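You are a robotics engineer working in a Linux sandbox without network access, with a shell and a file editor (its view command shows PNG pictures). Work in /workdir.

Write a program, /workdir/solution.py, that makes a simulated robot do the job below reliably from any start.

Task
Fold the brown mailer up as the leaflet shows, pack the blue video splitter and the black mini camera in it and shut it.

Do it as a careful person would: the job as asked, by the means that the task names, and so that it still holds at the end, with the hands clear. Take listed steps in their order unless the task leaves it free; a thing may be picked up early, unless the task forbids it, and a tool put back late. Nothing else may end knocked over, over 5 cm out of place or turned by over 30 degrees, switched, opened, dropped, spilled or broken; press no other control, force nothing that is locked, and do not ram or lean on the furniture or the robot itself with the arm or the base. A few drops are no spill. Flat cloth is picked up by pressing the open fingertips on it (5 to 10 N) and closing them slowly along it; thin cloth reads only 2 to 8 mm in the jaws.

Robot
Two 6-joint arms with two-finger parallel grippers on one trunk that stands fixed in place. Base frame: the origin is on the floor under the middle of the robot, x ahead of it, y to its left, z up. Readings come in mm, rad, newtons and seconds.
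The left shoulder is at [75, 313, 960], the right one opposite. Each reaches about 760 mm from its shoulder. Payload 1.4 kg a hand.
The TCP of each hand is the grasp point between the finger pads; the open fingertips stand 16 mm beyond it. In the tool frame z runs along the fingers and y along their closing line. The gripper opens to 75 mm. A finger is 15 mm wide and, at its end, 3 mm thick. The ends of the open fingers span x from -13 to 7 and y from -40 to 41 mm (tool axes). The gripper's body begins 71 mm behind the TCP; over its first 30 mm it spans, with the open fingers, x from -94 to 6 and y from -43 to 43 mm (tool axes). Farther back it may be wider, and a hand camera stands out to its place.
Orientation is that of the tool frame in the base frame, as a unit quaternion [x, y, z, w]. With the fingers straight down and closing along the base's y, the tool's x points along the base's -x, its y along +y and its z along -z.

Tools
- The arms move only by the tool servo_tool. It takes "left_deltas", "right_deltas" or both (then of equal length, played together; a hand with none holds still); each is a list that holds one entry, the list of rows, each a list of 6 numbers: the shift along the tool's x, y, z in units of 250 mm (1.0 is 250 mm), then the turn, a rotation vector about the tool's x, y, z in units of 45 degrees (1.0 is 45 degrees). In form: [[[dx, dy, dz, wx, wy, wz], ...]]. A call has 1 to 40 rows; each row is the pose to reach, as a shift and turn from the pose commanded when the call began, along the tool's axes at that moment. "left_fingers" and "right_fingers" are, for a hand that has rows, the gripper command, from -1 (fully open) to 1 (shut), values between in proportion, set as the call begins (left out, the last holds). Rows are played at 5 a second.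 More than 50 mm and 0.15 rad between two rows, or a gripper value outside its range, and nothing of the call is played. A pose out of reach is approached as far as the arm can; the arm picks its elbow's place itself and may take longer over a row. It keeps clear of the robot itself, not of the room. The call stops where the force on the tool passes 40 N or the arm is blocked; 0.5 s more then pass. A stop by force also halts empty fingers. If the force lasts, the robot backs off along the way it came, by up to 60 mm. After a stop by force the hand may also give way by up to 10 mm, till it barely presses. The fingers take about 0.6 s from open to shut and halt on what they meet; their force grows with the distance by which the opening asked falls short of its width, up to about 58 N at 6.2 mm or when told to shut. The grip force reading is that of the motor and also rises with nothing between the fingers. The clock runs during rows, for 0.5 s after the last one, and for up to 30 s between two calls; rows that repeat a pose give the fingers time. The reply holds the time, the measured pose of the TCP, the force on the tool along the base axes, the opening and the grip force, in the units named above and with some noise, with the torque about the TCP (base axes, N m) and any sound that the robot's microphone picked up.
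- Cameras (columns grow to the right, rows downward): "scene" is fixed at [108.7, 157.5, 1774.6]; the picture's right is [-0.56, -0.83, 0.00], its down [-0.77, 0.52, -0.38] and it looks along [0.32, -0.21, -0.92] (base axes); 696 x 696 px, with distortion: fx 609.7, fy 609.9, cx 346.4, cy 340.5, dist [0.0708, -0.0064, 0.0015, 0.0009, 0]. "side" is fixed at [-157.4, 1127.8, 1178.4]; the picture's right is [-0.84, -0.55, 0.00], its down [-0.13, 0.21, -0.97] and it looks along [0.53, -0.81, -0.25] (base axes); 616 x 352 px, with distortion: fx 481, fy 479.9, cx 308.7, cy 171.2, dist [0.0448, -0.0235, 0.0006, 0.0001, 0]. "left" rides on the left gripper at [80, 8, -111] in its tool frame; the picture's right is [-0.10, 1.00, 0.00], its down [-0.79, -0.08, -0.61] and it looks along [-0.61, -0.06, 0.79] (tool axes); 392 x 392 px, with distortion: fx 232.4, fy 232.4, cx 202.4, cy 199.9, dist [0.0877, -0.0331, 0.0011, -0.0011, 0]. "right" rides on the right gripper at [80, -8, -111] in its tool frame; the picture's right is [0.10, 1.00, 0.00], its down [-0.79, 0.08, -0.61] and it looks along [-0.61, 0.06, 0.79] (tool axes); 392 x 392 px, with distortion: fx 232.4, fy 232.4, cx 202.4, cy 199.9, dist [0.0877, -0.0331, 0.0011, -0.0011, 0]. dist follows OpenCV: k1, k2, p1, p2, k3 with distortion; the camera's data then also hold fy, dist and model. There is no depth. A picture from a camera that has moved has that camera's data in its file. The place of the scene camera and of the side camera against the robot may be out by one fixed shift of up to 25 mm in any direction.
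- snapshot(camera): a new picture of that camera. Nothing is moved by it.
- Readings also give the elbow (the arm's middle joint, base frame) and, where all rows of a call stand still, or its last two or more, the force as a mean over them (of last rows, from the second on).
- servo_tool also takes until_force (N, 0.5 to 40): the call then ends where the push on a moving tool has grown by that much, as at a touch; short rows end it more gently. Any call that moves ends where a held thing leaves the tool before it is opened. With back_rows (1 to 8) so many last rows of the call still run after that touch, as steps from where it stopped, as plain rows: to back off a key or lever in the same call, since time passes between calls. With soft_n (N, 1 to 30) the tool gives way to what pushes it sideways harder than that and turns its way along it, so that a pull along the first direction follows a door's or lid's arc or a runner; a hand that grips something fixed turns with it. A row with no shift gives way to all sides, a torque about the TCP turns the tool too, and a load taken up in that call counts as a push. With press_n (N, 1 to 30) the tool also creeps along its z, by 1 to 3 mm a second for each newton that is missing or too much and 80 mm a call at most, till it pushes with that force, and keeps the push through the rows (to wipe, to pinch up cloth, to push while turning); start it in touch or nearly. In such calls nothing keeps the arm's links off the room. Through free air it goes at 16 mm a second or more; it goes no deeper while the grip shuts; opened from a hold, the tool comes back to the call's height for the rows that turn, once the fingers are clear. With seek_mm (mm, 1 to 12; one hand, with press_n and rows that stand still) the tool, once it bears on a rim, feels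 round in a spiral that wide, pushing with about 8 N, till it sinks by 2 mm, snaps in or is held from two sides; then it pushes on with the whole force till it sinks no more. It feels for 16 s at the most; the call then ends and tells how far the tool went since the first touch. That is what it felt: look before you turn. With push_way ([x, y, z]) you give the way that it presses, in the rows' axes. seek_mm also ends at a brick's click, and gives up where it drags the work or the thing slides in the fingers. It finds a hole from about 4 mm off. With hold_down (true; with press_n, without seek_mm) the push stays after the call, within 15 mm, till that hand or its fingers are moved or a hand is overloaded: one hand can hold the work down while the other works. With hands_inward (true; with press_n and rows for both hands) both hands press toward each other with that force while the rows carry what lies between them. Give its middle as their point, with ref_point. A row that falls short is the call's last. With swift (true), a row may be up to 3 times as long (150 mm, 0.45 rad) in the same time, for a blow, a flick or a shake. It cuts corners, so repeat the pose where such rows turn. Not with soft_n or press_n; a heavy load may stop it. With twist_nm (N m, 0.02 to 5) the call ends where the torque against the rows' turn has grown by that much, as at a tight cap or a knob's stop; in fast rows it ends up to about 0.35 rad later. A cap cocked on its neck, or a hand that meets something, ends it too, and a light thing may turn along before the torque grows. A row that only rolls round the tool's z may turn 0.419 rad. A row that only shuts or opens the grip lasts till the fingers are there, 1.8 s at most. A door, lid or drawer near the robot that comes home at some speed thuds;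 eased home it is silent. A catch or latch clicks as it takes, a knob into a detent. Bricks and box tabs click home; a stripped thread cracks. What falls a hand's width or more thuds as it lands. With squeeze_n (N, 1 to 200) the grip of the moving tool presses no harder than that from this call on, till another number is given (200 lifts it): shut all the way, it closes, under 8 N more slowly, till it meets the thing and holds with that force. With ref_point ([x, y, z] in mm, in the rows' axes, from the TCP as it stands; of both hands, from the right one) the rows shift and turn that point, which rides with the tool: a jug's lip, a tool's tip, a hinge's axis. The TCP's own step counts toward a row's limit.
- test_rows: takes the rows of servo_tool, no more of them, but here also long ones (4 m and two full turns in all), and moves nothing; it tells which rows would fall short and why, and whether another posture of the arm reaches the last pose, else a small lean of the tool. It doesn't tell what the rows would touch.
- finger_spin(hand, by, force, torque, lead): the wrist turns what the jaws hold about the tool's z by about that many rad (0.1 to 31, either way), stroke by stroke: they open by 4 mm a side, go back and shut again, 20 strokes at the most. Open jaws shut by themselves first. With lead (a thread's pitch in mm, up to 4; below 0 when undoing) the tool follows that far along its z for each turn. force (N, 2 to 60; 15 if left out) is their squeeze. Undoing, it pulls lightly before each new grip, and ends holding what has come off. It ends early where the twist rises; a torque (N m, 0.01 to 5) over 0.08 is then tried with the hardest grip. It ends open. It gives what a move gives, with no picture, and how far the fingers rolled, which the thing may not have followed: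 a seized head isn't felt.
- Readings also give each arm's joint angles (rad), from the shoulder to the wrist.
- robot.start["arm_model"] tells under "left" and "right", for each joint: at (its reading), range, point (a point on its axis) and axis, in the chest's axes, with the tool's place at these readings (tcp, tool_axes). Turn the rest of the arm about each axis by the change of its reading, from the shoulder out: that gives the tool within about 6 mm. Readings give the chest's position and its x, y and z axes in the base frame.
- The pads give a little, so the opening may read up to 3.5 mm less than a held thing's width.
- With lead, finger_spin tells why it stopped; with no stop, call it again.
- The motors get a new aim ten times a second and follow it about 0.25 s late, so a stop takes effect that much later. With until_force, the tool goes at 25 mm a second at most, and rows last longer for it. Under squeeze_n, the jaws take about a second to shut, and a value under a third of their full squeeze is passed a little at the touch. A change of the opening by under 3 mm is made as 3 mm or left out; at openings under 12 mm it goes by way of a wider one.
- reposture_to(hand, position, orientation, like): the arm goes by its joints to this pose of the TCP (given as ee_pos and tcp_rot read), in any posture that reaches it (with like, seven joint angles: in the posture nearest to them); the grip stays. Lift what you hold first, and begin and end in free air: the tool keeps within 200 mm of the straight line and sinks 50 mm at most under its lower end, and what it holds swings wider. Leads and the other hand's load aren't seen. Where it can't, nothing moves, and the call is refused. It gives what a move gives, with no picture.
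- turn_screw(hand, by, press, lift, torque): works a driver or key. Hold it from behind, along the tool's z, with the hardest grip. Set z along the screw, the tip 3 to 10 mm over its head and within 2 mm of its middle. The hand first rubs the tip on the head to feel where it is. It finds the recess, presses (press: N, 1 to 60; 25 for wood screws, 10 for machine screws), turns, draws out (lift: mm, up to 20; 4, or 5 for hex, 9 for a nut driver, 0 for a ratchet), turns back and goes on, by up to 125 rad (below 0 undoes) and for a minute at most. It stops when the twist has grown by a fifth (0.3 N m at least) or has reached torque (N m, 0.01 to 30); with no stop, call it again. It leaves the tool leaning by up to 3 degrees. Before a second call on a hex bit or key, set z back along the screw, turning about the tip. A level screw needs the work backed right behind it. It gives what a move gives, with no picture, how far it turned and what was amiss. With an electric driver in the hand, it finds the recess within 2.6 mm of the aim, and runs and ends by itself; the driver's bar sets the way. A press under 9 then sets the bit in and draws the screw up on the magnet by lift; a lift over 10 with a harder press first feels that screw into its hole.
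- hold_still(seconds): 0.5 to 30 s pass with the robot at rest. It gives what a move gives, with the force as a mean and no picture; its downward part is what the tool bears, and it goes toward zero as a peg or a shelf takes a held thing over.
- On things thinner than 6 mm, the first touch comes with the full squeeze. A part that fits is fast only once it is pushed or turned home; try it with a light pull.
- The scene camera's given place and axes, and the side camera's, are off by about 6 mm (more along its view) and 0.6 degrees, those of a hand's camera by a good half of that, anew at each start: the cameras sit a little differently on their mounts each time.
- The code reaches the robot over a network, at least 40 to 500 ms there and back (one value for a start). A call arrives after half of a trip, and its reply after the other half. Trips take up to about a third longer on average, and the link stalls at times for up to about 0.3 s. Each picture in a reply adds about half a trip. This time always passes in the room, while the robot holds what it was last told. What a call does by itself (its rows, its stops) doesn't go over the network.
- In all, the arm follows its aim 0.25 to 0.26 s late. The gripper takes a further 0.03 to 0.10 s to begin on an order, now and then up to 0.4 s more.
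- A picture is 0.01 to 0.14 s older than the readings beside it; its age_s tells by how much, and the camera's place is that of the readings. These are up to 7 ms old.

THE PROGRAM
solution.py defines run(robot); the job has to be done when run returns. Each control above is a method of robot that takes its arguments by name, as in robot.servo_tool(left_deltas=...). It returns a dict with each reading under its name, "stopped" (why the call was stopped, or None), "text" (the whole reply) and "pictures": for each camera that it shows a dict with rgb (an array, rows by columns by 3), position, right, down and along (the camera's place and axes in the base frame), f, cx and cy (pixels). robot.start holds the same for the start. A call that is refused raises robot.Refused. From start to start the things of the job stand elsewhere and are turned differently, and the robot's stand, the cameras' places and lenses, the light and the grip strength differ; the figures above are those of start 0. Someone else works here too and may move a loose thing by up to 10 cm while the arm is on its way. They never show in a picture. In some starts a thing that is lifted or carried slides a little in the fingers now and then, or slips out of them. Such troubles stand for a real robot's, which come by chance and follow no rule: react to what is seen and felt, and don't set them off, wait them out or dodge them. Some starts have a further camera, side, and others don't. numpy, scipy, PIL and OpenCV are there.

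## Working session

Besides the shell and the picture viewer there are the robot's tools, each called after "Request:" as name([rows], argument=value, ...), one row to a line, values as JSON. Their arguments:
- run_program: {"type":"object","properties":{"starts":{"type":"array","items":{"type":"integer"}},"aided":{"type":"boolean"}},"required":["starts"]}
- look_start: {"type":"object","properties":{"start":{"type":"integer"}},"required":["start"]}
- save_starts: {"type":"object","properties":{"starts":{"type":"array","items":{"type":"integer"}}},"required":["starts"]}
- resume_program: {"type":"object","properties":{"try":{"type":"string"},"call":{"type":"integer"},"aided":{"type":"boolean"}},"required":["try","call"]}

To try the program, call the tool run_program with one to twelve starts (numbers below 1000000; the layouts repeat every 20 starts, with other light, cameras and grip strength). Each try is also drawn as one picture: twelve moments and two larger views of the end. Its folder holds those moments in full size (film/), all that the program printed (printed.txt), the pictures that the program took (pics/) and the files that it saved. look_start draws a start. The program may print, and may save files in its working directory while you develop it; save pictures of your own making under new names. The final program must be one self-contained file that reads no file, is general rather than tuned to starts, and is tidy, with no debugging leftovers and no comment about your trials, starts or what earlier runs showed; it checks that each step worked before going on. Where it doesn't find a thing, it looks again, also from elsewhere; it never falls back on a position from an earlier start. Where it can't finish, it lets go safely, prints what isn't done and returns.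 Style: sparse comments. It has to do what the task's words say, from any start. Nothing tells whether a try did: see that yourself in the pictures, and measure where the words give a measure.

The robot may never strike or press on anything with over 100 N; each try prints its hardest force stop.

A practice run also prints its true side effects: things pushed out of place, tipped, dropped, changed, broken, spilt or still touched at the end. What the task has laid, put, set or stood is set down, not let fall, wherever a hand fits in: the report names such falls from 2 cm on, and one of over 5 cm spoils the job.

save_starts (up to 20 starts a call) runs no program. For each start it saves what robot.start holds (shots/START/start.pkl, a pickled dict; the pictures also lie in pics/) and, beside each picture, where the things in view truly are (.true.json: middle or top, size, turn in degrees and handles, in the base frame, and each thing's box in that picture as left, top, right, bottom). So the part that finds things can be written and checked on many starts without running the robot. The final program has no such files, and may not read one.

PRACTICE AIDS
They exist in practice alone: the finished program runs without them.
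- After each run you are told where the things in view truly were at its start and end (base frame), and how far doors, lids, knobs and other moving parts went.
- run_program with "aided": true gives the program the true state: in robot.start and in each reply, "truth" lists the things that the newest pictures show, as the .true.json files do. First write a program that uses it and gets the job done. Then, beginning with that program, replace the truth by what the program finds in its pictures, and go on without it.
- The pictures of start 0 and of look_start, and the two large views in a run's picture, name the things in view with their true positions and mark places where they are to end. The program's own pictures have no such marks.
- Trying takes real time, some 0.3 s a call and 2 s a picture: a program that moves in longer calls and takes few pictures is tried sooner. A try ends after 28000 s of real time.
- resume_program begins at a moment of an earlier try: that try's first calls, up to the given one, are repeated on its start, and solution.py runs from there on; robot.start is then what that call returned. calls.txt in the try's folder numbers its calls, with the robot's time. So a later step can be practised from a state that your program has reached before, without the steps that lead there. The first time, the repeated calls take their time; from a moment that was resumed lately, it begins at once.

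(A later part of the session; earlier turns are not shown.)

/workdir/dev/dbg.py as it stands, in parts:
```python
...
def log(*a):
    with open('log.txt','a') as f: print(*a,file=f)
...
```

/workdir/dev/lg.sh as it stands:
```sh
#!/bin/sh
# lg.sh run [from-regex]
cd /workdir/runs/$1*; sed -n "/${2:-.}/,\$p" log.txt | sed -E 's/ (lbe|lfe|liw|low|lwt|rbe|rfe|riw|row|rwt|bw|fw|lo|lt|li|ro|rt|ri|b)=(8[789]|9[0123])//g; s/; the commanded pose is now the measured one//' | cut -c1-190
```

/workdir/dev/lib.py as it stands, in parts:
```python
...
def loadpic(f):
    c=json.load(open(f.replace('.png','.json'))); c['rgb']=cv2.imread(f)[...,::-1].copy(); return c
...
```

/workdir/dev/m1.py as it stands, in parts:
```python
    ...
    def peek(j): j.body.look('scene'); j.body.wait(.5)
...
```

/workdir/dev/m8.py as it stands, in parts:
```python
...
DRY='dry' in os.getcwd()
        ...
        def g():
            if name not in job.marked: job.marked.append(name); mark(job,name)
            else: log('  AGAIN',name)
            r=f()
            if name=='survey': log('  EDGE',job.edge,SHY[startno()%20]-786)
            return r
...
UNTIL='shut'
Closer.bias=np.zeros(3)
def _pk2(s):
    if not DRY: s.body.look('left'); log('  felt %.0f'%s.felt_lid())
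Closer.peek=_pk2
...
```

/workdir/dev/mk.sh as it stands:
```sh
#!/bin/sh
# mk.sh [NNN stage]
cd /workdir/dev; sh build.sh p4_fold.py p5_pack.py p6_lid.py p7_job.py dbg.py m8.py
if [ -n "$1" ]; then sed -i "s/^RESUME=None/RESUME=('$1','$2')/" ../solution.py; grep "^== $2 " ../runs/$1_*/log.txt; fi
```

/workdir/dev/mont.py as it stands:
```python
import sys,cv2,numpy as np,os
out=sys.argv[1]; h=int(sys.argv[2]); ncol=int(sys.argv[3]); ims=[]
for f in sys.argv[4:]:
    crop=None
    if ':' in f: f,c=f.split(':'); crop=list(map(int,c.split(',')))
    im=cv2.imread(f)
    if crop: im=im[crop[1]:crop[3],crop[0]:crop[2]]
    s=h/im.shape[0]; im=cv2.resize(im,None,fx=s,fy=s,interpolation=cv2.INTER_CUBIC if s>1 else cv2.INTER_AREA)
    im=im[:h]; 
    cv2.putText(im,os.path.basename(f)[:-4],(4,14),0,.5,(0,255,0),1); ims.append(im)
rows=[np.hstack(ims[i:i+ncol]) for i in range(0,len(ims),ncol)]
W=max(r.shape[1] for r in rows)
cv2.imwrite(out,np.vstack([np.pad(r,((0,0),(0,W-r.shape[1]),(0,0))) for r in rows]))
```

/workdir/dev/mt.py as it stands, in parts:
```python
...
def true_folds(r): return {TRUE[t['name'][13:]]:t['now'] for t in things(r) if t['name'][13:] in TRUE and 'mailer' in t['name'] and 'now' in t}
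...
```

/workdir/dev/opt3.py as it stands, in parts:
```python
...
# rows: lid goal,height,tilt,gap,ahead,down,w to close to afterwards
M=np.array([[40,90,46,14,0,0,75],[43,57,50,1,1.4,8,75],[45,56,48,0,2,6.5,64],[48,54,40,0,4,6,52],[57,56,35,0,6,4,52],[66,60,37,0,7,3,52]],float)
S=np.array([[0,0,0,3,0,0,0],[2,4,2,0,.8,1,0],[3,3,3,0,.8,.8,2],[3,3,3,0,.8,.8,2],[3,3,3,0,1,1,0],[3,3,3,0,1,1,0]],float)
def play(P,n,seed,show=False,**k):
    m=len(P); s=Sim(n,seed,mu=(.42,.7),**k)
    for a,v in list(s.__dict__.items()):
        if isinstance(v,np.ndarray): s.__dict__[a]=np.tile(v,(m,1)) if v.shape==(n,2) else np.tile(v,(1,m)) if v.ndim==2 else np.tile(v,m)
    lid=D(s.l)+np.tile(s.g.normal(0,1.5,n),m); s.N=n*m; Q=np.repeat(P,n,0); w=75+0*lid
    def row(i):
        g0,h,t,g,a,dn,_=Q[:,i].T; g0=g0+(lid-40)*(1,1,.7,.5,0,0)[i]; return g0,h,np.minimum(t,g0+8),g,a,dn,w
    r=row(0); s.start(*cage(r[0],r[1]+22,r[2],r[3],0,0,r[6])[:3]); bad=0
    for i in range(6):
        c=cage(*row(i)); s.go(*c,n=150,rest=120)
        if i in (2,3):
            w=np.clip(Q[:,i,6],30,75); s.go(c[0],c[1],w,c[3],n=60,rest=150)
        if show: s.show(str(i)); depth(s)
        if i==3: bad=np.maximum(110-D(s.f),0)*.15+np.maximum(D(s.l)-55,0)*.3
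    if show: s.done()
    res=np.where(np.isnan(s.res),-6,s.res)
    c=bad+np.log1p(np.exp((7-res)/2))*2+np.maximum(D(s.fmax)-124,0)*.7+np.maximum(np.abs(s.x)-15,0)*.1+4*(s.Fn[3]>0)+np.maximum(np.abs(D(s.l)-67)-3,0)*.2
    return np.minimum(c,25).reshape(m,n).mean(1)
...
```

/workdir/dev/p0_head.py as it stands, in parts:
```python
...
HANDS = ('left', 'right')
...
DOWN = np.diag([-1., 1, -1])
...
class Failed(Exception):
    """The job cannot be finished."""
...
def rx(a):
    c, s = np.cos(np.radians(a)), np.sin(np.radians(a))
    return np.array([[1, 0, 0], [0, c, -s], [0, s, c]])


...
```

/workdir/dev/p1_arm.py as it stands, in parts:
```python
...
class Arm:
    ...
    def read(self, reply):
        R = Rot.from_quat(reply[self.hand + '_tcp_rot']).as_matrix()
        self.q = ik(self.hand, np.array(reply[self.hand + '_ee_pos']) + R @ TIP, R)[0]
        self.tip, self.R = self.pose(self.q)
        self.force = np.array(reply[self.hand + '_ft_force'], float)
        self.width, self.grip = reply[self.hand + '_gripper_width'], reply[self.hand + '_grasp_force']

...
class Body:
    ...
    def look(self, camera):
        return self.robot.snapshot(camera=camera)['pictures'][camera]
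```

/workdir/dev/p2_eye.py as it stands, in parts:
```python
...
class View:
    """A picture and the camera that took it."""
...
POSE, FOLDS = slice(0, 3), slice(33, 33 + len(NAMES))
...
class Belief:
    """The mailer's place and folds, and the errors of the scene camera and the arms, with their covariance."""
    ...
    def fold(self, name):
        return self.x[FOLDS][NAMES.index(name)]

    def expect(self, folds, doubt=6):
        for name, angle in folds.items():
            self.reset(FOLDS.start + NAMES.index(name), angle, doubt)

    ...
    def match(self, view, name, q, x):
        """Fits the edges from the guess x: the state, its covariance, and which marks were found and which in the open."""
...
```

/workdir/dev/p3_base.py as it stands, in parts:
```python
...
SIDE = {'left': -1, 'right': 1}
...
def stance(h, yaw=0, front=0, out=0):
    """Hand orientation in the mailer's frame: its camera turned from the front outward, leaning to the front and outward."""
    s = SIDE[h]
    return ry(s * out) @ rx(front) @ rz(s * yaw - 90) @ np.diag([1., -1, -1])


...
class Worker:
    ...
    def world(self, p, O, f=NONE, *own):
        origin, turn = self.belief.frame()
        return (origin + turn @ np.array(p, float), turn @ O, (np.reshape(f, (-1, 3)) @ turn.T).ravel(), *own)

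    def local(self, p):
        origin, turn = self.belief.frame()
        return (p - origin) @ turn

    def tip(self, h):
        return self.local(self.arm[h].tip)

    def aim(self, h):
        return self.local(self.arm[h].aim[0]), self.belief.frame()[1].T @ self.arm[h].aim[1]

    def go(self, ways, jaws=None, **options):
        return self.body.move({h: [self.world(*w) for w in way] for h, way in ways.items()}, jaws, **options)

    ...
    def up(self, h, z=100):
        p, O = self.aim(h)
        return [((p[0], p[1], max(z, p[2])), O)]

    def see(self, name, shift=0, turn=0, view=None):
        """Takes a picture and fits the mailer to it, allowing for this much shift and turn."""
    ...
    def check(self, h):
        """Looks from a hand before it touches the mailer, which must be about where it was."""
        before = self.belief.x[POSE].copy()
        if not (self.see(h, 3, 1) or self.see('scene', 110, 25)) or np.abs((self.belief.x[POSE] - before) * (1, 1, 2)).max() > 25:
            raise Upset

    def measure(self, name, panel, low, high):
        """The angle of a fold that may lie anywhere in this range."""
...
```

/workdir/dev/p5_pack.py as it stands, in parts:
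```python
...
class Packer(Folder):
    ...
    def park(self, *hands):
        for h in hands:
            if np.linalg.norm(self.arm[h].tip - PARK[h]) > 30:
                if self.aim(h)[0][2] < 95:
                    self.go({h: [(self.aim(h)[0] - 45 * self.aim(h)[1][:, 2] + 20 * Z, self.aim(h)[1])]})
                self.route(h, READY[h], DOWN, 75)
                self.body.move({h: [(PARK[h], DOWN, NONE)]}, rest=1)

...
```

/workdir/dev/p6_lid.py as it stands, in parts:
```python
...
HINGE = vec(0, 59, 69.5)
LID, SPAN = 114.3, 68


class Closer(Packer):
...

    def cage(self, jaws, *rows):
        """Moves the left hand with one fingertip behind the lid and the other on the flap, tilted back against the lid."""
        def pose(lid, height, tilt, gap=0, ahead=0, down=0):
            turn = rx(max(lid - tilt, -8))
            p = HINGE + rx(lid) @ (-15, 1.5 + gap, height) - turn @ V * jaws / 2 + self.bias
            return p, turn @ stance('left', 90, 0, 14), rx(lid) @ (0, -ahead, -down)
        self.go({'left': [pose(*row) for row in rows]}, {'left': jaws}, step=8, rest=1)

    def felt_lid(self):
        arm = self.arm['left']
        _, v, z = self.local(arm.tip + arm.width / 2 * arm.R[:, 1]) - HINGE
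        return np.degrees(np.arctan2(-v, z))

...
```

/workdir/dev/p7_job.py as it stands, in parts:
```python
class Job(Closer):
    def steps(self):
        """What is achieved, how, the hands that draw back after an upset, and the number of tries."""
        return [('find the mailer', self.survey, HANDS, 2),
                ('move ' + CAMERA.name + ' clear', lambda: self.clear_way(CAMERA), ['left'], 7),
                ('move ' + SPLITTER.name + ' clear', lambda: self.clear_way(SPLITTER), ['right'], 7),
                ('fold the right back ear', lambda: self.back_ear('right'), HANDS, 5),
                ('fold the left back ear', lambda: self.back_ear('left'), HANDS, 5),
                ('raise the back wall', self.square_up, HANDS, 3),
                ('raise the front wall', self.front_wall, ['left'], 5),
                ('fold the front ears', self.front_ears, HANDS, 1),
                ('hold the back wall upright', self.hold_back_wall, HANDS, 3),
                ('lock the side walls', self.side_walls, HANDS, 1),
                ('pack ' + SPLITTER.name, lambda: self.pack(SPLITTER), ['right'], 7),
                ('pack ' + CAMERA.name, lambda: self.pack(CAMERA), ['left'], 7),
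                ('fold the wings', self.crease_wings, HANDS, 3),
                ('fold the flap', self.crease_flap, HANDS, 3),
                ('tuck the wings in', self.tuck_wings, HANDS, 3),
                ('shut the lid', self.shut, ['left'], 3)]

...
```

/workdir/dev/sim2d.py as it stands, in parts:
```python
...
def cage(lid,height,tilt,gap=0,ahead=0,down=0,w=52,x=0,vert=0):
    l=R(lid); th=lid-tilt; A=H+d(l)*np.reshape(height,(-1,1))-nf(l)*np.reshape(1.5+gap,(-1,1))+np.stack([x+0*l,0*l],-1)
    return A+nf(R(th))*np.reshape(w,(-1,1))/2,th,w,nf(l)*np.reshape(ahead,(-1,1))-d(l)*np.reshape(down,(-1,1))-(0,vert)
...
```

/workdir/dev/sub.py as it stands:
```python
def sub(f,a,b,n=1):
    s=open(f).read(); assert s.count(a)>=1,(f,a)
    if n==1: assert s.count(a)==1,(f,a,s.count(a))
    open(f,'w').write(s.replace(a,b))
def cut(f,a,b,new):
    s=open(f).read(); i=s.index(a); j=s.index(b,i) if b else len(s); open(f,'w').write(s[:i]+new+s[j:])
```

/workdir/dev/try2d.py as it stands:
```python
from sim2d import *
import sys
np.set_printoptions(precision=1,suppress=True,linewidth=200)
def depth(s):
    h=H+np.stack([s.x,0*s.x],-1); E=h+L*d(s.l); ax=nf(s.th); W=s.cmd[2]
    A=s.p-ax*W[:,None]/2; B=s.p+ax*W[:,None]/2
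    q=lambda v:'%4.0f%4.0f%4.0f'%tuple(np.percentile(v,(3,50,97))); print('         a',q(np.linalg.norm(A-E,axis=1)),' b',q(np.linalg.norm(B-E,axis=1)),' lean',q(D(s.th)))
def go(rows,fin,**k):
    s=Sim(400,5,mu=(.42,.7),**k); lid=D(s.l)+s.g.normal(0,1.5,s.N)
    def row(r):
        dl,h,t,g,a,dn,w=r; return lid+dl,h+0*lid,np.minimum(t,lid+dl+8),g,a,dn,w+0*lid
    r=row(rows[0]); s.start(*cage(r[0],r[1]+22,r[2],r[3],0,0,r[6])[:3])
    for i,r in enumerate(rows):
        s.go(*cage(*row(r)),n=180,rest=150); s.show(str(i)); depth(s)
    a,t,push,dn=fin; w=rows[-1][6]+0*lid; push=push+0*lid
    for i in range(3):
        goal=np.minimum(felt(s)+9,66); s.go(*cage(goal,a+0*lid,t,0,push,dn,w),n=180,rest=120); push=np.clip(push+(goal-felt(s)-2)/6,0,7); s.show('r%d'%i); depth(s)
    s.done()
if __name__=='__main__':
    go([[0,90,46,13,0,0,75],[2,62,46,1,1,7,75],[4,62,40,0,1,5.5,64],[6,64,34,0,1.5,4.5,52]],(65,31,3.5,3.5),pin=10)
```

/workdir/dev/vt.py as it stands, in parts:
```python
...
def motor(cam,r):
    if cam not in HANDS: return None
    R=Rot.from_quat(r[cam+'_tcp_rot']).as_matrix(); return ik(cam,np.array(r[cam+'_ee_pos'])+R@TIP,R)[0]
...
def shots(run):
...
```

```bash
cd /workdir/dev && python3 - <<'E'
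from sub import *
cut('opt3.py',"M=np.array(","S=np.array(","M=np.array([[40,90,46,18,0,0,75],[36,62,51,1,1.9,2,75],[46,54,53,0,.3,8.5,62],[47,51,52,0,1.8,6.7,53],[58,56,46,0,5,3,52],[67,57,42,0,6,2,52]],float)\n")
sub('opt3.py',"        c=cage(*row(i));","        if i==4: x=s.x+np.tile(s.g.normal(0,1.5,n),m)\n        c=cage(*row(i),x=x);")
sub('opt3.py',"bad=0","bad=0; x=0")
sub('opt3.py',"np.maximum(np.abs(s.x)-15,0)*.1","np.maximum(np.abs(s.x-x)-4,0)*.2")
sub('opt3.py',"np.maximum(D(s.l)-55,0)*.3","np.maximum(D(s.l)-54,0)*.3+np.maximum(s.x-18,0)*.05")
E
(OMP_NUM_THREADS=1 python3 opt3.py "dict(pin=0,mt=(.25,.45),lid=(32,48))" 55 /tmp/p10.npy > /tmp/o10.txt &  OMP_NUM_THREADS=1 python3 opt3.py "dict(pin=0)" 55 /tmp/p0.npy > /tmp/o0.txt; wait); cat /tmp/o0.txt; head -7 /tmp/o10.txt; tail -1 /tmp/o10.txt
```

```text
1.04
[[40.  90.  46.  19.2  0.   0.  75. ]
 [28.5 58.1 52.4  1.   2.5  1.7 75. ]
 [49.3 57.1 57.6  0.   0.9  9.2 62.3]
 [47.8 51.8 54.5  0.   1.8  6.6 52.9]
 [63.4 50.6 50.4  0.   4.9  3.5 52. ]
 [70.2 58.8 47.3  0.   7.5  3.2 52. ]]
0        x     0    0    0  lid    34   39   45  flap    48   52   56  A 0.0 B 0.0 E 0.00 T 0.00
         a   21  29  36  b   39  47  55  lean  -11  -6   1
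1        x     0    0    1  lid    39   43   48  flap    62   69   75  A 0.0 B 2.3 E 0.00 T 0.00
         a   39  44  48  b   37  45  50  lean  -15 -10  -6
2        x     7   16   25  lid    42   47   53  flap    97  108  117  A 4.3 B 4.9 E 0.00 T 0.00
         a   54  60  67  b   36  42  48  lean   -7  -2   3
3        x     8   17   27  lid    42   47   54  flap   109  120  129  A 7.9 B 5.5 E 0.00 T 0.00
         a   53  60  67  b   33  40  47  lean   -7  -2   3
4        x     8   17   28  lid    52   56   61  flap   110  121  128  A 8.0 B 5.3 E 0.00 T 0.00
         a   54  60  67  b   34  41  49  lean    4   8  12
5        x     8   17   28  lid    63   67   72  flap   108  119  127  A 9.3 B 5.2 E 0.00 T 0.00
         a   53  60  66  b   34  41  49  lean   15  19  23
in: 1.00 margin [ 2.7  7.5 16.5 23.7] not reached 0.00 fmax [121. 128. 129.]
1.37
[[40.  90.  46.  19.2  0.   0.  75. ]
 [31.4 61.2 52.   1.   3.   3.3 75. ]
 [49.2 60.8 60.1  0.   0.9 10.1 62.1]
 [49.9 53.9 58.4  0.   1.9  6.9 53.5]
 [64.3 53.9 48.7  0.   6.1  4.1 52. ]
 [68.3 57.8 44.8  0.   7.4  2.4 52. ]]
in: 0.99 margin [ 1.8  6.2 16.5 24.7] not reached 0.00 fmax [121. 129. 130.]
```

```bash
cd /workdir/dev && python3 - <<'E'
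from sub import *
cut('p6_lid.py',"    def cage(self",None,'''    def cage(self, jaws, *rows, rest=1):
        """Moves the left hand with one fingertip on the lid and the other on the flap, tilted back against the lid."""
        def pose(lid, height, tilt, gap=0, ahead=0, down=0):
            turn = rx(max(lid - tilt, -8))
            p = HINGE + rx(lid) @ (-15, 1.5 + gap, height) - turn @ V * jaws / 2
            return p, turn @ stance('left', 90, 0, 14), rx(lid) @ (0, -ahead, -down)
        self.go({'left': [pose(*row) for row in rows]}, {'left': jaws}, step=8, rest=rest)

    def felt(self):
        """The angles of lid and flap, from where the fingertips on them are."""
        arm = self.arm['left']
        rear, front = (self.local(arm.tip + s * (arm.width / 2 - 1.5) * arm.R[:, 1]) - HINGE for s in (1, -1))
        lid = np.degrees(np.arctan2(-rear[1], rear[2]))
        _, v, z = rx(-self.belief.fold('lid')) @ front - LID * Z
        return lid, np.degrees(np.arctan2(-v, z))

    def tuck_flap(self):
        h, lid = 'left', self.belief.fold('lid')
        self.go({'right': [((230, -40, 150), stance('right', 30, 10, 10))], h: [((-90, -20, 215), stance(h, 60, 10, 15))]}, {h: 75})
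        self.cage(75, (lid, 118, 46, 32))
        self.check(h)
        lid = self.belief.fold('lid')
        self.cage(75, (lid, 90, 46, 19), (lid - 10, 59, 52, 1, 2.6, 2))
        self.cage(75, (lid + 9, 58, 58, 0, .9, 9.5))
        self.go({}, {h: 62}, rest=2)
        self.cage(62, (28 + lid / 2, 52, 55, 0, 1.8, 6.7))
        self.go({}, {h: 53}, rest=2)
        self.belief.expect({'lid': 47, 'flap': 115}, 5)
        self.belief.x[:2] = self.world(16 * V, DOWN)[0][:2]
        self.see(h, 6, 2)
        self.peek()
        self.cage(53, (63, 52, 50, 0, 5.3, 3.7))
        self.peek()
        self.cage(53, (69, 58, 46, 0, 7.5, 3))
        self.peek()
        self.cage(53, (74, 58, 68, 0, 7.5, 2))
        self.cage(75, (79, 58, 75, 0, 7, 1.5))
        self.cage(75, (91, 60, 88, 0, 12), rest=5)
        p, O = self.aim(h)
        self.go({h: [(p + 12 * Z, O), (p + 70 * Z, O)]}, step=20)
        self.belief.expect({'lid': 89, 'flap': 90, 'left wing': 89, 'right wing': 89}, 3)

    def shut(self):
        self.tuck_flap()
        self.measure('left', 'lid', 20, 95)
        self.park(*HANDS)
        if self.measure('scene', 'lid', 20, 95) < 82:
            raise Failed('shut the lid')
        return True
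''')
sub('m8.py',"log('  felt %.0f'%s.felt_lid())","log('  felt %.0f %.0f'%s.felt())")
sub('m8.py',"Closer.bias=np.zeros(3)\n","")
E
sh mk.sh; python3 dry.py 0 4 19 | tail; sh mk.sh 032 tuckw
```

```text
   grip the mini camera 530,307,155 -> 38,155,5,0,75
The mailer is packed and shut.
start 4 time 529 calls 241
   grip the video splitter 595,-198,25 -> 17,205,15,-6,64
   grip the video splitter 599,-200,143 -> 18,143,26,0,75
   lock:9 left platform 12
   grip the video splitter 595,-198,205 -> 17,205,15,-6,64
   grip the mini camera 556,269,23 -> 27,113,5,0,75
The mailer is packed and shut.
start 19 time 517 calls 234
../runs/032_start204/log.txt:== tuckw call 272 wall 1019
../runs/032_start206/log.txt:== tuckw call 266 wall 1169
../runs/032_start214/log.txt:== tuckw call 250 wall 1100
../runs/032_start219/log.txt:== tuckw call 248 wall 1023
```

Request:
resume_program(try="032_start219", call=248, aided=true)

```text
start 219: the program ran to its end; ended at 498 s after 39 calls; force stops 0; side effects: none; picture: runs/040_start219/film.png
truly, at the start (base frame, mm): brown mailer middle [388.0, 49.0, 741.0], turned -106.0 degrees; blue video splitter middle [599.0, -200.0, 750.0], turned 143.0 degrees; brown mailer inside top [392.0, 48.0, 743.0], turned -106.0 degrees; black mini camera middle [556.0, 269.0, 751.0], turned 23.0 degrees; folded work shorts middle [408.0, 528.0, 764.0], turned -89.0 degrees; folded work shorts middle [402.0, 519.0, 748.0], turned -91.0 degrees; top tool cabinet drawer middle [551.0, -650.0, 872.0], slid to 0.0 (shut 0.0, open 375.0); brown mailer right inner wall middle [329.0, -159.0, 741.0], turned to 0.0 degrees (shut 90.0, open 0.0); second tool cabinet drawer middle [551.0, -650.0, 779.0], slid to 0.0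 (shut 0.0, open 375.0); brown mailer right wall top middle [339.0, -124.0, 741.0], turned to 0.0 degrees (shut 90.0, open 0.0); brown mailer left front ear middle [336.0, 201.0, 741.0], turned to -0.0 degrees (shut 90.0, open 0.0); brown mailer left inner wall middle [447.0, 258.0, 741.0], turned to 0.0 degrees (shut 90.0, open 0.0); brown mailer right outer wall middle [349.0, -88.0, 741.0], turned to -0.0 degrees (shut 90.0, open 0.0); brown mailer left wall top middle [437.0, 222.0, 741.0], turned to 0.0 degrees (shut 90.0, open 0.0); brown mailer right back ear middle [440.0, -102.0, 741.0], turned to 0.0 degrees (shut 90.0, open 0.0); third tool cabinet drawer middle [551.0, -650.0, 685.0], slid to 0.0 (shut 0.0, open 375.0)
truly, at the end (base frame, mm): brown mailer middle [433.0, 64.0, 741.0], turned -86.0 degrees; blue video splitter middle [450.0, 42.0, 753.0], turned -84.0 degrees; brown mailer inside top [437.0, 65.0, 743.0], turned -86.0 degrees; folded work shorts middle [408.0, 528.0, 764.0], turned -89.0 degrees; folded work shorts middle [402.0, 519.0, 748.0], turned -91.0 degrees; top tool cabinet drawer middle [551.0, -650.0, 872.0], slid to 0.0 (shut 0.0, open 375.0); brown mailer left wall top middle [426.0, 169.0, 810.0], turned to 78.2 degrees (shut 90.0, open 0.0); brown mailer left lid wing middle [421.0, 161.0, 813.0], turned to 88.6 degrees (shut 90.0, open 0.0); brown mailer left outer wall middle [425.0, 173.0, 776.0], turned to 89.7 degrees (shut 90.0, open 0.0); second tool cabinet drawer middle [551.0, -650.0, 779.0], slid to 0.0 (shut 0.0, open 375.0)
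truly, parts that move: top tool cabinet drawer slides from 0 (shut) to 375 (open) mm: 0 at the start, 0 to 0 on the way, 0 at the end; brown mailer right inner wall turns from 90 (shut) to 0 (open) degrees: 0 at the start, 0 to 91.1 on the way, 91.1 at the end; second tool cabinet drawer slides from 0 (shut) to 375 (open) mm: 0 at the start, 0 to 0 on the way, 0 at the end; brown mailer right wall top turns from 90 (shut) to 0 (open) degrees: 0 at the start, 0 to 88.5 on the way, 88.3 at the end; brown mailer left front ear turns from 90 (shut) to 0 (open) degrees: -0 at the start, -0 to 89.6 on the way, 89.5 at the end; brown mailer left inner wall turns from 90 (shut) to 0 (open) degrees: 0 at the start, 0 to 101.1 on the way, 101.1 at the end; brown mailer right outer wall turns from 90 (shut) to 0 (open) degrees: -0 at the start, -0 to 89.6 on the way, 89.6 at the end; brown mailer left wall top turns from 90 (shut) to 0 (open) degrees: 0 at the start, 0 to 78.4 on the way, 78.2 at the end
The mailer is packed and shut.
```

```bash
cd /workdir/dev && sh lg.sh 040 "== shut" | grep -v "^route\|^park" | sed -E 's/ (llw|rlw|lwt|rwt|liw)=[0-9]+//g' | cut -c1-150
```

```text
== shut call 261 wall 49
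tuck_flap:2 #262 463s L -90,-20,214 e0,0,-1 F-1,-3,-2 w75/0 | R 230,-42,146 e0,-2,-4 F-1,1,0 w68/0 l=40 tf=52 @383,63,-85
cage:6 #263 466s L -17,-26,186 e-2,-1,-1 F-1,-2,-2 w75/0 l=40 tf=52 @383,63,-85
  see left OK 162 182 pose 383.8,55.1,-86.0 moved -2.6,-1.5,0.4 f=91 b=94 l=38 f=52 lw=86 lo=96 lt=84 li=94 rfe=96 rw=88 ro=96
cage:6 #265 469s L -17,-23,122 e-2,-19,-5 F2,-1,2 w75/0 l=47 tf=73 @383,63,-85
cage:6 #266 470s L -11,11,106 e4,31,-10 F1,2,2 w75/0 l=57 tf=79 @422,61,-85
tuck_flap:8 #267 472s L -11,13,106 e4,33,-10 F1,0,1 w62/2 l=59 tf=87 @422,61,-85
cage:6 #268 473s L -11,12,106 e4,21,-4 F-1,-4,3 w63/2 l=58 tf=84 @422,61,-85
tuck_flap:10 #269 474s L -11,13,106 e4,22,-4 F-0,-2,3 w54/3 l=60 tf=92 @422,61,-85
  see left OK 80 90 pose 422.6,55.3,-85.4 moved 22.8,-1.0,0.5 f=91 b=94 l=58 f=115 lw=86 lo=96 lt=84 li=94 rfe=96 rw=88 ro=96
  felt 62 93
cage:6 #272 477s L -16,-24,81 e-1,-11,-7 F1,-0,4 w54/3 l=75 tf=86 @432,64,-86
  felt 74 110
cage:6 #274 478s L -18,-34,67 e-3,-15,-15 F3,2,2 w54/1 l=85 tf=65 @433,64,-86
  felt 86 107
cage:6 #276 480s L -19,-35,72 e-4,-13,-12 F-1,-2,4 w53/0 l=86 tf=53 @433,64,-86
cage:6 #277 481s L -20,-40,71 e-5,-5,-9 F2,3,5 w75/0 l=86 tf=51 @433,64,-86
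cage:6 #278 483s L -20,-40,68 e-5,-1,0 F-2,-3,14 w75/0 l=87 tf=44 @434,64,-86
tuck_flap:23 #279 485s L -15,-39,137 e-0,-1,-1 F-1,0,0 w75/0 l=62 tf=44 @433,64,-86
  see left BAD 48 307 pose 422.6,55.3,-85.4 moved 0.0,0.0,0.0 f=91 b=94 l=89 f=90 lw=89 lo=96 lt=84 li=94 rfe=96 rw=89 ro=96
  see left BAD 57 199 pose 422.6,55.3,-85.4 moved 0.0,0.0,0.0 f=91 b=94 l=74 f=90 lw=89 lo=96 lt=84 li=94 rfe=96 rw=89 ro=96
  see scene BAD 157 364 pose 422.6,55.3,-85.4 moved 0.0,0.0,0.0 f=91 b=94 l=74 f=90 lw=89 lo=96 lt=84 li=94 rfe=96 rw=89 ro=96
  see scene BAD 165 421 pose 422.6,55.3,-85.4 moved 0.0,0.0,0.0 f=91 b=94 l=74 f=90 lw=89 lo=96 lt=84 li=94 rfe=96 rw=89 ro=96
  see scene BAD 193 465 pose 422.6,55.3,-85.4 moved 0.0,0.0,0.0 f=91 b=94 l=95 f=90 lw=89 lo=96 lt=84 li=94 rfe=96 rw=89 ro=96
  MEASURE scene lid 95 true 62 lead 5.5
  MEASURE left lid 95 true 62 lead 5.5
  see scene OK 342 472 pose 405.9,53.4,-85.9 moved -16.6,-1.8,-0.5 f=95 b=70 l=85 f=88 lw=89 lt=85 li=95 rfe=96 rbe=85 rw=89
  see scene OK 327 450 pose 404.7,53.4,-86.0 moved -1.3,-0.0,-0.0 f=96 b=68 l=86 f=87 lw=89 lt=85 li=95 rfe=96 rbe=85 rw=89
  MEASURE scene lid 86 true nan lead -2.7
== end call 287 wall 114
```

```bash
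cd /workdir/dev && python3 - <<'E'
from sub import *
cut('p6_lid.py',"    def felt(self)","    def shut(self)",'''    def felt(self):
        """The angles of lid and flap, from where the fingertips on them are."""
        arm = self.arm['left']
        rear, front = (self.local(arm.tip + s * (arm.width / 2 - 1.5) * arm.R[:, 1]) - HINGE for s in (1, -1))
        lid = np.degrees(np.arctan2(-rear[1], rear[2]))
        _, v, z = rx(-lid) @ front - LID * Z
        return lid, np.degrees(np.arctan2(-v, z))

    def pin(self, h):
        """Holds the mailer down with a fingertip on its side wall."""
        O = stance(h, 0, 10, 30)
        at = lambda z, force=0: (((104 + .4 * (z - 71)) * SIDE[h], 8, z), O, -force * Z)
        self.go({h: [at(150), at(115)]}, {h: 0}, rest=1)
        self.check(h)
        self.go({h: [at(85), at(76), at(71), at(70, 3)]}, step=10, rest=1)
        self.go({h: [at(71, 22)]}, rest=1)
        if self.tip(h)[2] < 64:
            raise Upset

    def tuck_flap(self):
        h, lid = 'left', self.belief.fold('lid')
        self.pin('right')
        self.go({h: [((-90, -20, 215), stance(h, 60, 10, 15))]}, {h: 75})
        self.cage(75, (lid, 118, 46, 32))
        self.check(h)
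        lid = self.belief.fold('lid')
        self.cage(75, (lid, 90, 46, 17), (lid, 66, 50, 1, 1, 5))
        self.peek()
        self.cage(75, (lid + 5, 60, 49, 0, .5, 7.5))
        self.peek()
        self.go({}, {h: 65}, rest=2)
        self.cage(65, (25 + lid / 2, 54, 43, 0, 2.5, 5.5))
        self.peek()
        self.go({}, {h: 55}, rest=2)
        self.peek()
        self.cage(55, (55, 54, 37, 0, 5.5, 5.3))
        self.peek()
        self.cage(55, (66, 55, 42, 0, 7.5, 4.5))
        self.peek()
        self.cage(55, (74, 58, 68, 0, 7.5, 2))
        self.cage(75, (79, 58, 75, 0, 7, 1.5))
        self.cage(75, (91, 60, 88, 0, 12), rest=5)
        p, O = self.aim(h)
        self.go({h: [(p + 12 * Z, O), (p + 70 * Z, O)]}, step=20)
        p, O = self.aim('right')
        self.go({'right': [(p + Z, O), (p + (30, 0, 70), O)]}, step=20)
        self.belief.expect({'lid': 89, 'flap': 90, 'left wing': 89, 'right wing': 89}, 3)

''')
sub('p6_lid.py',"(-15, 1.5 + gap, height)","(12, 1.5 + gap, height)")
sub('m8.py',"s.body.look('left'); log(","log(")
E
sh mk.sh; python3 dry.py $(seq 0 19) | grep -v "grip\|lock:\|packed and" | head -40; sh mk.sh 032 tuckw >/dev/null
```

```text
start 0 time 556 calls 250
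start 1 time 525 calls 238
start 2 time 548 calls 250
start 3 time 496 calls 226
start 4 time 538 calls 245
start 5 time 523 calls 238
start 6 time 548 calls 250
start 7 time 528 calls 238
start 8 time 522 calls 238
start 9 time 527 calls 241
start 10 time 525 calls 238
start 11 time 552 calls 253
start 12 time 523 calls 238
start 13 time 531 calls 241
start 14 time 524 calls 238
start 15 time 499 calls 226
start 16 time 522 calls 238
start 17 time 554 calls 250
start 18 time 522 calls 238
start 19 time 526 calls 238
```

Request:
resume_program(try="032_start219", call=248, aided=true)

```text
start 219: the program ran to its end; ended at 502 s after 38 calls; force stops 0; side effects: none; picture: runs/041_start219/film.png
truly, at the start (base frame, mm): brown mailer middle [388.0, 49.0, 741.0], turned -106.0 degrees; blue video splitter middle [599.0, -200.0, 750.0], turned 143.0 degrees; brown mailer inside top [392.0, 48.0, 743.0], turned -106.0 degrees; black mini camera middle [556.0, 269.0, 751.0], turned 23.0 degrees; folded work shorts middle [408.0, 528.0, 764.0], turned -89.0 degrees; folded work shorts middle [402.0, 519.0, 748.0], turned -91.0 degrees; top tool cabinet drawer middle [551.0, -650.0, 872.0], slid to 0.0 (shut 0.0, open 375.0); brown mailer right inner wall middle [329.0, -159.0, 741.0], turned to 0.0 degrees (shut 90.0, open 0.0); second tool cabinet drawer middle [551.0, -650.0, 779.0], slid to 0.0 (shut 0.0, open 375.0); brown mailer right wall top middle [339.0, -124.0, 741.0], turned to 0.0 degrees (shut 90.0, open 0.0); brown mailer left front ear middle [336.0, 201.0, 741.0], turned to -0.0 degrees (shut 90.0, open 0.0); brown mailer left inner wall middle [447.0, 258.0, 741.0], turned to 0.0 degrees (shut 90.0, open 0.0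); brown mailer right outer wall middle [349.0, -88.0, 741.0], turned to -0.0 degrees (shut 90.0, open 0.0); brown mailer left wall top middle [437.0, 222.0, 741.0], turned to 0.0 degrees (shut 90.0, open 0.0); brown mailer right back ear middle [440.0, -102.0, 741.0], turned to 0.0 degrees (shut 90.0, open 0.0); third tool cabinet drawer middle [551.0, -650.0, 685.0], slid to 0.0 (shut 0.0, open 375.0)
truly, at the end (base frame, mm): brown mailer middle [380.0, 62.0, 741.0], turned -84.0 degrees; blue video splitter middle [399.0, 40.0, 753.0], turned -83.0 degrees; folded work shorts middle [408.0, 528.0, 764.0], turned -89.0 degrees; folded work shorts middle [402.0, 519.0, 748.0], turned -91.0 degrees; brown mailer left wall top middle [369.0, 166.0, 810.0], turned to 78.2 degrees (shut 90.0, open 0.0); top tool cabinet drawer middle [551.0, -650.0, 872.0], slid to 0.0 (shut 0.0, open 375.0); brown mailer left outer wall middle [369.0, 170.0, 776.0], turned to 89.7 degrees (shut 90.0, open 0.0); brown mailer left inner wall middle [370.0, 163.0, 777.0], turned to 101.1 degrees (shut 90.0, open 0.0); brown mailer left lid wing middle [371.0, 159.0, 782.0], turned to 89.1 degrees (shut 90.0, open 0.0); second tool cabinet drawer middle [551.0, -650.0, 779.0], slid to 0.0 (shut 0.0, open 375.0)
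truly, parts that move: top tool cabinet drawer slides from 0 (shut) to 375 (open) mm: 0 at the start, 0 to 0 on the way, 0 at the end; brown mailer right inner wall turns from 90 (shut) to 0 (open) degrees: 0 at the start, 0 to 90.9 on the way, 90.5 at the end; second tool cabinet drawer slides from 0 (shut) to 375 (open) mm: 0 at the start, 0 to 0 on the way, 0 at the end; brown mailer right wall top turns from 90 (shut) to 0 (open) degrees: 0 at the start, 0 to 89.9 on the way, 89.9 at the end; brown mailer left front ear turns from 90 (shut) to 0 (open) degrees: -0 at the start, -0 to -0 on the way, -0 at the end; brown mailer left inner wall turns from 90 (shut) to 0 (open) degrees: 0 at the start, 0 to 101.1 on the way, 101.1 at the end; brown mailer right outer wall turns from 90 (shut) to 0 (open) degrees: -0 at the start, -0 to 89.7 on the way, 89.6 at the end; brown mailer left wall top turns from 90 (shut) to 0 (open) degrees: 0 at the start, 0 to 78.4 on the way, 78.2 at the end
The mailer is packed and shut.
```

```bash
cd /workdir/dev && cat > ls.sh <<'E'
#!/bin/sh
sh /workdir/dev/lg.sh $1 "${2:-== shut}" | grep -v "^route\|^park" | sed -E 's/ (llw|rlw|lwt|rwt|liw|lw|rw|lo|ro|lt|li|rfe|rbe|lfe|lbe|f|b)=[0-9]+//g' | cut -c1-130
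E
sh ls.sh 041
```

```text
== shut call 261 wall 48
pin:4 #262 462s R 119,10,116 e-2,2,1 F0,1,2 w0/39 l=40 tf=52 @380,62,-84
  see right OK 161 208 pose 381.8,54.4,-85.0 moved -2.3,-0.8,0.4 l=38
pin:6 #264 464s R 104,7,70 e0,-1,0 F1,-1,5 w0/40 l=40 tf=52 @380,62,-84
pin:7 #265 466s R 108,2,64 e4,-6,-7 F-1,0,21 w0/39 l=40 tf=52 @380,62,-84
tuck_flap:3 #266 469s L -89,-20,213 e1,0,-2 F-2,-3,-2 w75/0 l=40 tf=52 @380,62,-84
cage:6 #267 472s L 12,-25,188 e-0,-0,-0 F-1,1,-0 w75/0 l=39 tf=52 @380,62,-84
  see left OK 141 146 pose 380.5,53.4,-85.0 moved -1.3,-1.0,-0.0 l=38
cage:6 #269 475s L 12,-16,120 e0,1,-9 F1,-2,3 w75/1 l=45 tf=86 @380,62,-84
  felt 41 90
cage:6 #270 476s L 13,-11,110 e1,7,-9 F2,1,2 w75/0 l=49 tf=100 @380,62,-84
  felt 42 103
tuck_flap:11 #271 478s L 13,-9,109 e1,9,-9 F1,-0,2 w65/1 l=48 tf=107 @380,62,-84
cage:6 #272 479s L 13,-14,104 e1,-4,-5 F2,1,3 w65/1 l=53 tf=106 @380,62,-84
  felt 50 107
tuck_flap:14 #273 480s L 13,-9,105 e1,1,-4 F0,-1,2 w54/3 l=52 tf=122 @380,62,-84
  felt 50 121
cage:6 #274 482s L 13,-17,85 e1,-6,-8 F3,1,3 w54/4 l=66 tf=121 @380,62,-84
  felt 66 120
cage:6 #275 483s L 13,-19,76 e1,-3,-6 F3,3,3 w54/4 l=73 tf=121 @380,62,-84
  felt 73 119
cage:6 #276 484s L 13,-20,86 e1,4,2 F-1,-4,9 w55/7 l=69 tf=119 @380,62,-84
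cage:6 #277 486s L 13,-30,76 e1,5,-3 F-0,2,7 w75/1 l=79 tf=99 @380,62,-84
cage:6 #278 488s L 13,-32,65 e1,7,-3 F-1,-0,11 w75/0 l=91 tf=88 @380,62,-84
tuck_flap:24 #279 489s L 11,-40,139 e-1,-1,1 F-1,-1,-2 w75/0 l=91 tf=88 @380,62,-84
tuck_flap:26 #280 492s R 133,9,139 e-0,-0,-1 F0,-0,-2 w0/39 l=91 tf=88 @380,62,-84
  see left OK 118 121 pose 378.5,54.4,-84.6 moved -2.0,1.0,0.4 l=86
  see left OK 126 129 pose 377.7,54.0,-84.6 moved -0.8,-0.4,0.0 l=88
  MEASURE left lid 88 true 91 lead 43.9
  see scene OK 277 278 pose 379.0,53.4,-84.4 moved 1.3,-0.6,0.2 l=88
  see scene OK 307 308 pose 379.1,53.4,-84.4 moved 0.1,-0.0,-0.0 l=87
  MEASURE scene lid 87 true nan lead 44.9
== end call 286 wall 126
```

```bash
cd /workdir/dev && python3 - <<'E'
from sub import *
cut('p6_lid.py',"    def felt(self)",None,'''    def felt_flap(self):
        """The flap's angle, from where the fingertips on it and on the lid are."""
        arm = self.arm['left']
        rear, front = (self.local(arm.tip + s * (arm.width / 2 - 1.5) * arm.R[:, 1]) - HINGE for s in (1, -1))
        _, v, z = rx(np.degrees(np.arctan2(rear[1], rear[2]))) @ front - LID * Z
        return np.degrees(np.arctan2(-v, z)) % 360

    def pin(self, h):
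        """Holds the mailer down with a fingertip on its side wall."""
        if not self.arm[h].aim[2].any():
            O = stance(h, 0, 10, 30)
            at = lambda z, force=0: (((103.5 + .4 * (z - 71)) * SIDE[h], 8, z), O, -force * Z)
            self.go({h: [at(150), at(115)]}, {h: 0}, rest=1)
            self.check(h)
            self.go({h: [at(85), at(76), at(71), at(70, 3)]}, step=10, rest=1)
            self.go({h: [at(71, 22)]}, rest=1)
        if self.tip(h)[2] < 55:
            raise Upset

    def tuck_flap(self, lid):
        """Squeezes the flap in against the lid, and brings both down behind the front wall."""
        h = 'left'
        self.cage(75, (lid, 118, 46, 32), (lid, 90, 46, 17), (20 + lid / 2, 66, 50, 1, .5, 5))
        self.cage(75, (43, 60, 49, 0, .3, 7.5))
        self.go({}, {h: 65}, rest=2)
        self.cage(65, (43, 54, 43, 0, 1.8, 5.5))
        for jaws in (56, 51, 46):
            self.go({}, {h: jaws}, rest=2)
            if self.felt_flap() > 112:
                self.cage(jaws, (55, 54, 37, 0, 5, 5.3), (64, 55, 42, 0, 7, 4.5))
                self.cage(jaws, (74, 58, 64, 0, 7.5, 2))
                self.cage(75, (79, 58, 75, 0, 7, 1.5))
                return self.cage(75, (91, 60, 88, 0, 12), rest=10)

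    def lid_angle(self):
        """Lifts the left hand over the mailer and tells how the lid stands."""
        h, belief = 'left', self.belief
        self.go({h: [self.aim(h)]}, {h: 75}, rest=1)
        self.go({h: self.up(h, 195) + [((12, -25, 200), stance(h, 90, -4, 14))]}, step=25, rest=1)
        view = View(self.body.look(h))

        def agreement(folds):
            belief.expect(folds)
            _, _, found, open_ = belief.match(view, h, self.arm[h].q, belief.x)
            return 2 * len(found) - len(open_)
        belief.expect(max(({'lid': lid, 'flap': flap} for lid, flap in LID_STATES), key=agreement))
        if not self.see(h, 3, 1, view):
            self.see('scene', 110, 25)
            raise Upset
        return belief.fold('lid')

    def shut(self):
        self.pin('right')
        if self.aim('left')[0][0] < -100:
            self.go({'left': [((-90, -20, 215), stance('left', 60, 10, 15))]})
        lid = self.lid_angle()
        if lid < 56:
            self.tuck_flap(lid)
        elif lid < 83 and self.belief.fold('flap') > 80:
            self.cage(75, (lid, 90, lid, 30), (lid, 90, lid, 0, 2), (91, 90, 88, 0, 12), rest=25)
        elif lid < 83:
            raise Failed('tuck the flap in')
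        else:
            p, O = self.aim('right')
            self.go({'right': [(p + Z, O), (p + (30, 0, 70), O)]}, step=20)
            self.park(*HANDS)
            return self.measure('scene', 'lid', 50, 95) > 82
''')
sub('p6_lid.py',"LID, SPAN = 114.3, 68\n","LID, SPAN = 114.3, 68\nLID_STATES = (89, 90), (76, 100), (62, 45), (50, 56), (40, 54), (30, 54)\n")
sub('p7_job.py',"self.shut, ['left'], 3)","self.shut, HANDS, 7)")
cut('m8.py',"def _pk2","def run",'''_ff=Closer.felt_flap
def _f(s):
    r=118 if DRY else _ff(s); log('  felt %.0f'%r); return r
Closer.felt_flap=_f
if DRY:
    _tf=Closer.tuck_flap
    def _t(s,l): _tf(s,l); s.dry_lid=89
    Closer.tuck_flap=_t
    _la=Closer.lid_angle
    def _l2(s): _la(s); s.belief.expect({'lid':getattr(s,'dry_lid',40)}); return s.belief.fold('lid')
    Closer.lid_angle=_l2
''')
E
cat > hs.py <<'E'
import sys
exec(open('/workdir/dev/mt.py').read().split("if __name__")[0])
ST=(89, 90), (76, 100), (62, 45), (50, 56), (40, 54), (30, 54)
for spec in sys.argv[1:]:
  run,n=spec.split(':')
  for f,cam,e,prev in shots('/workdir/runs/'+run):
    if str(e['n']) not in n.split(','): continue
    t=true_folds(prev['r']); v=View(loadpic(f)); q=motor(cam,prev['r']); o=[]
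    B=Belief(); B.x,B.P,B.mount=e['belief'][0].copy(),e['belief'][1].copy(),e['belief'][2]
    if run.startswith('040'): B.x[0]+=11
    for l,fl in ST:
        B.expect({'lid':l,'flap':fl}); fit=B.match(v,cam,q,B.x); o.append('%d(%.0f,%.0f)'%(2*len(fit[2])-len(fit[3]),*fit[0][FOLDS][3:5]))
    print(run,e['n'],cam,'true',t.get('lid'),t.get('flap'),o)
E
python3 hs.py 039_start219:264,281,286 040_start219:264,280,287 041_start219:268,281; sh mk.sh;  python3 dry.py 0 3 19 | grep -v "grip\|lock:"
```

```text
039_start219 264 left true 39.6 52.1 ['-72(89,90)', '-20(76,100)', '151(39,51)', '152(38,52)', '152(38,52)', '-20(26,56)']
039_start219 281 left true 91.2 88.4 ['-57(85,90)', '-57(83,100)', '-59(52,36)', '-48(52,37)', '-98(36,56)', '-39(34,53)']
039_start219 286 scene true None None ['333(92,90)', '314(85,100)', '185(81,45)', '195(42,74)', '218(40,40)', '198(40,40)']
040_start219 264 left true 40.5 52.1 ['-118(88,90)', '-91(76,100)', '71(46,37)', '68(44,41)', '69(43,42)', '22(42,43)']
040_start219 280 left true 61.8 43.9 ['-43(95,90)', '-59(62,100)', '45(60,48)', '48(58,49)', '7(40,52)', '-11(37,50)']
040_start219 287 scene true None None ['126(52,86)', '221(65,94)', '291(63,49)', '74(32,52)', '183(40,53)', '83(18,41)']
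041_start219 268 left true 39.4 52.1 ['-96(89,90)', '-21(76,100)', '-32(58,43)', '139(37,53)', '139(37,53)', '139(36,54)']
041_start219 281 left true 91.2 88.4 ['112(85,90)', '109(83,100)', '69(80,44)', '-22(44,49)', '-22(43,51)', '-50(34,62)']
The mailer is packed and shut.
start 0 time 558 calls 251
The mailer is packed and shut.
start 3 time 498 calls 227
The mailer is packed and shut.
start 19 time 528 calls 239
```

```bash
cd /workdir/dev && ls ../runs/041_start219/fit*; python3 mont.py /tmp/a.png 600 3 ../runs/041_start219/fit281_left.png ../runs/041_start219/fit263_right.png ../runs/041_start219/fit286_scene.png:200,150,480,430
```

```text
../runs/041_start219/fit259_scene.png
../runs/041_start219/fit260_left.png
../runs/041_start219/fit261_right.png
../runs/041_start219/fit263_right.png
../runs/041_start219/fit268_left.png
../runs/041_start219/fit281_left.png
../runs/041_start219/fit286_scene.png
```

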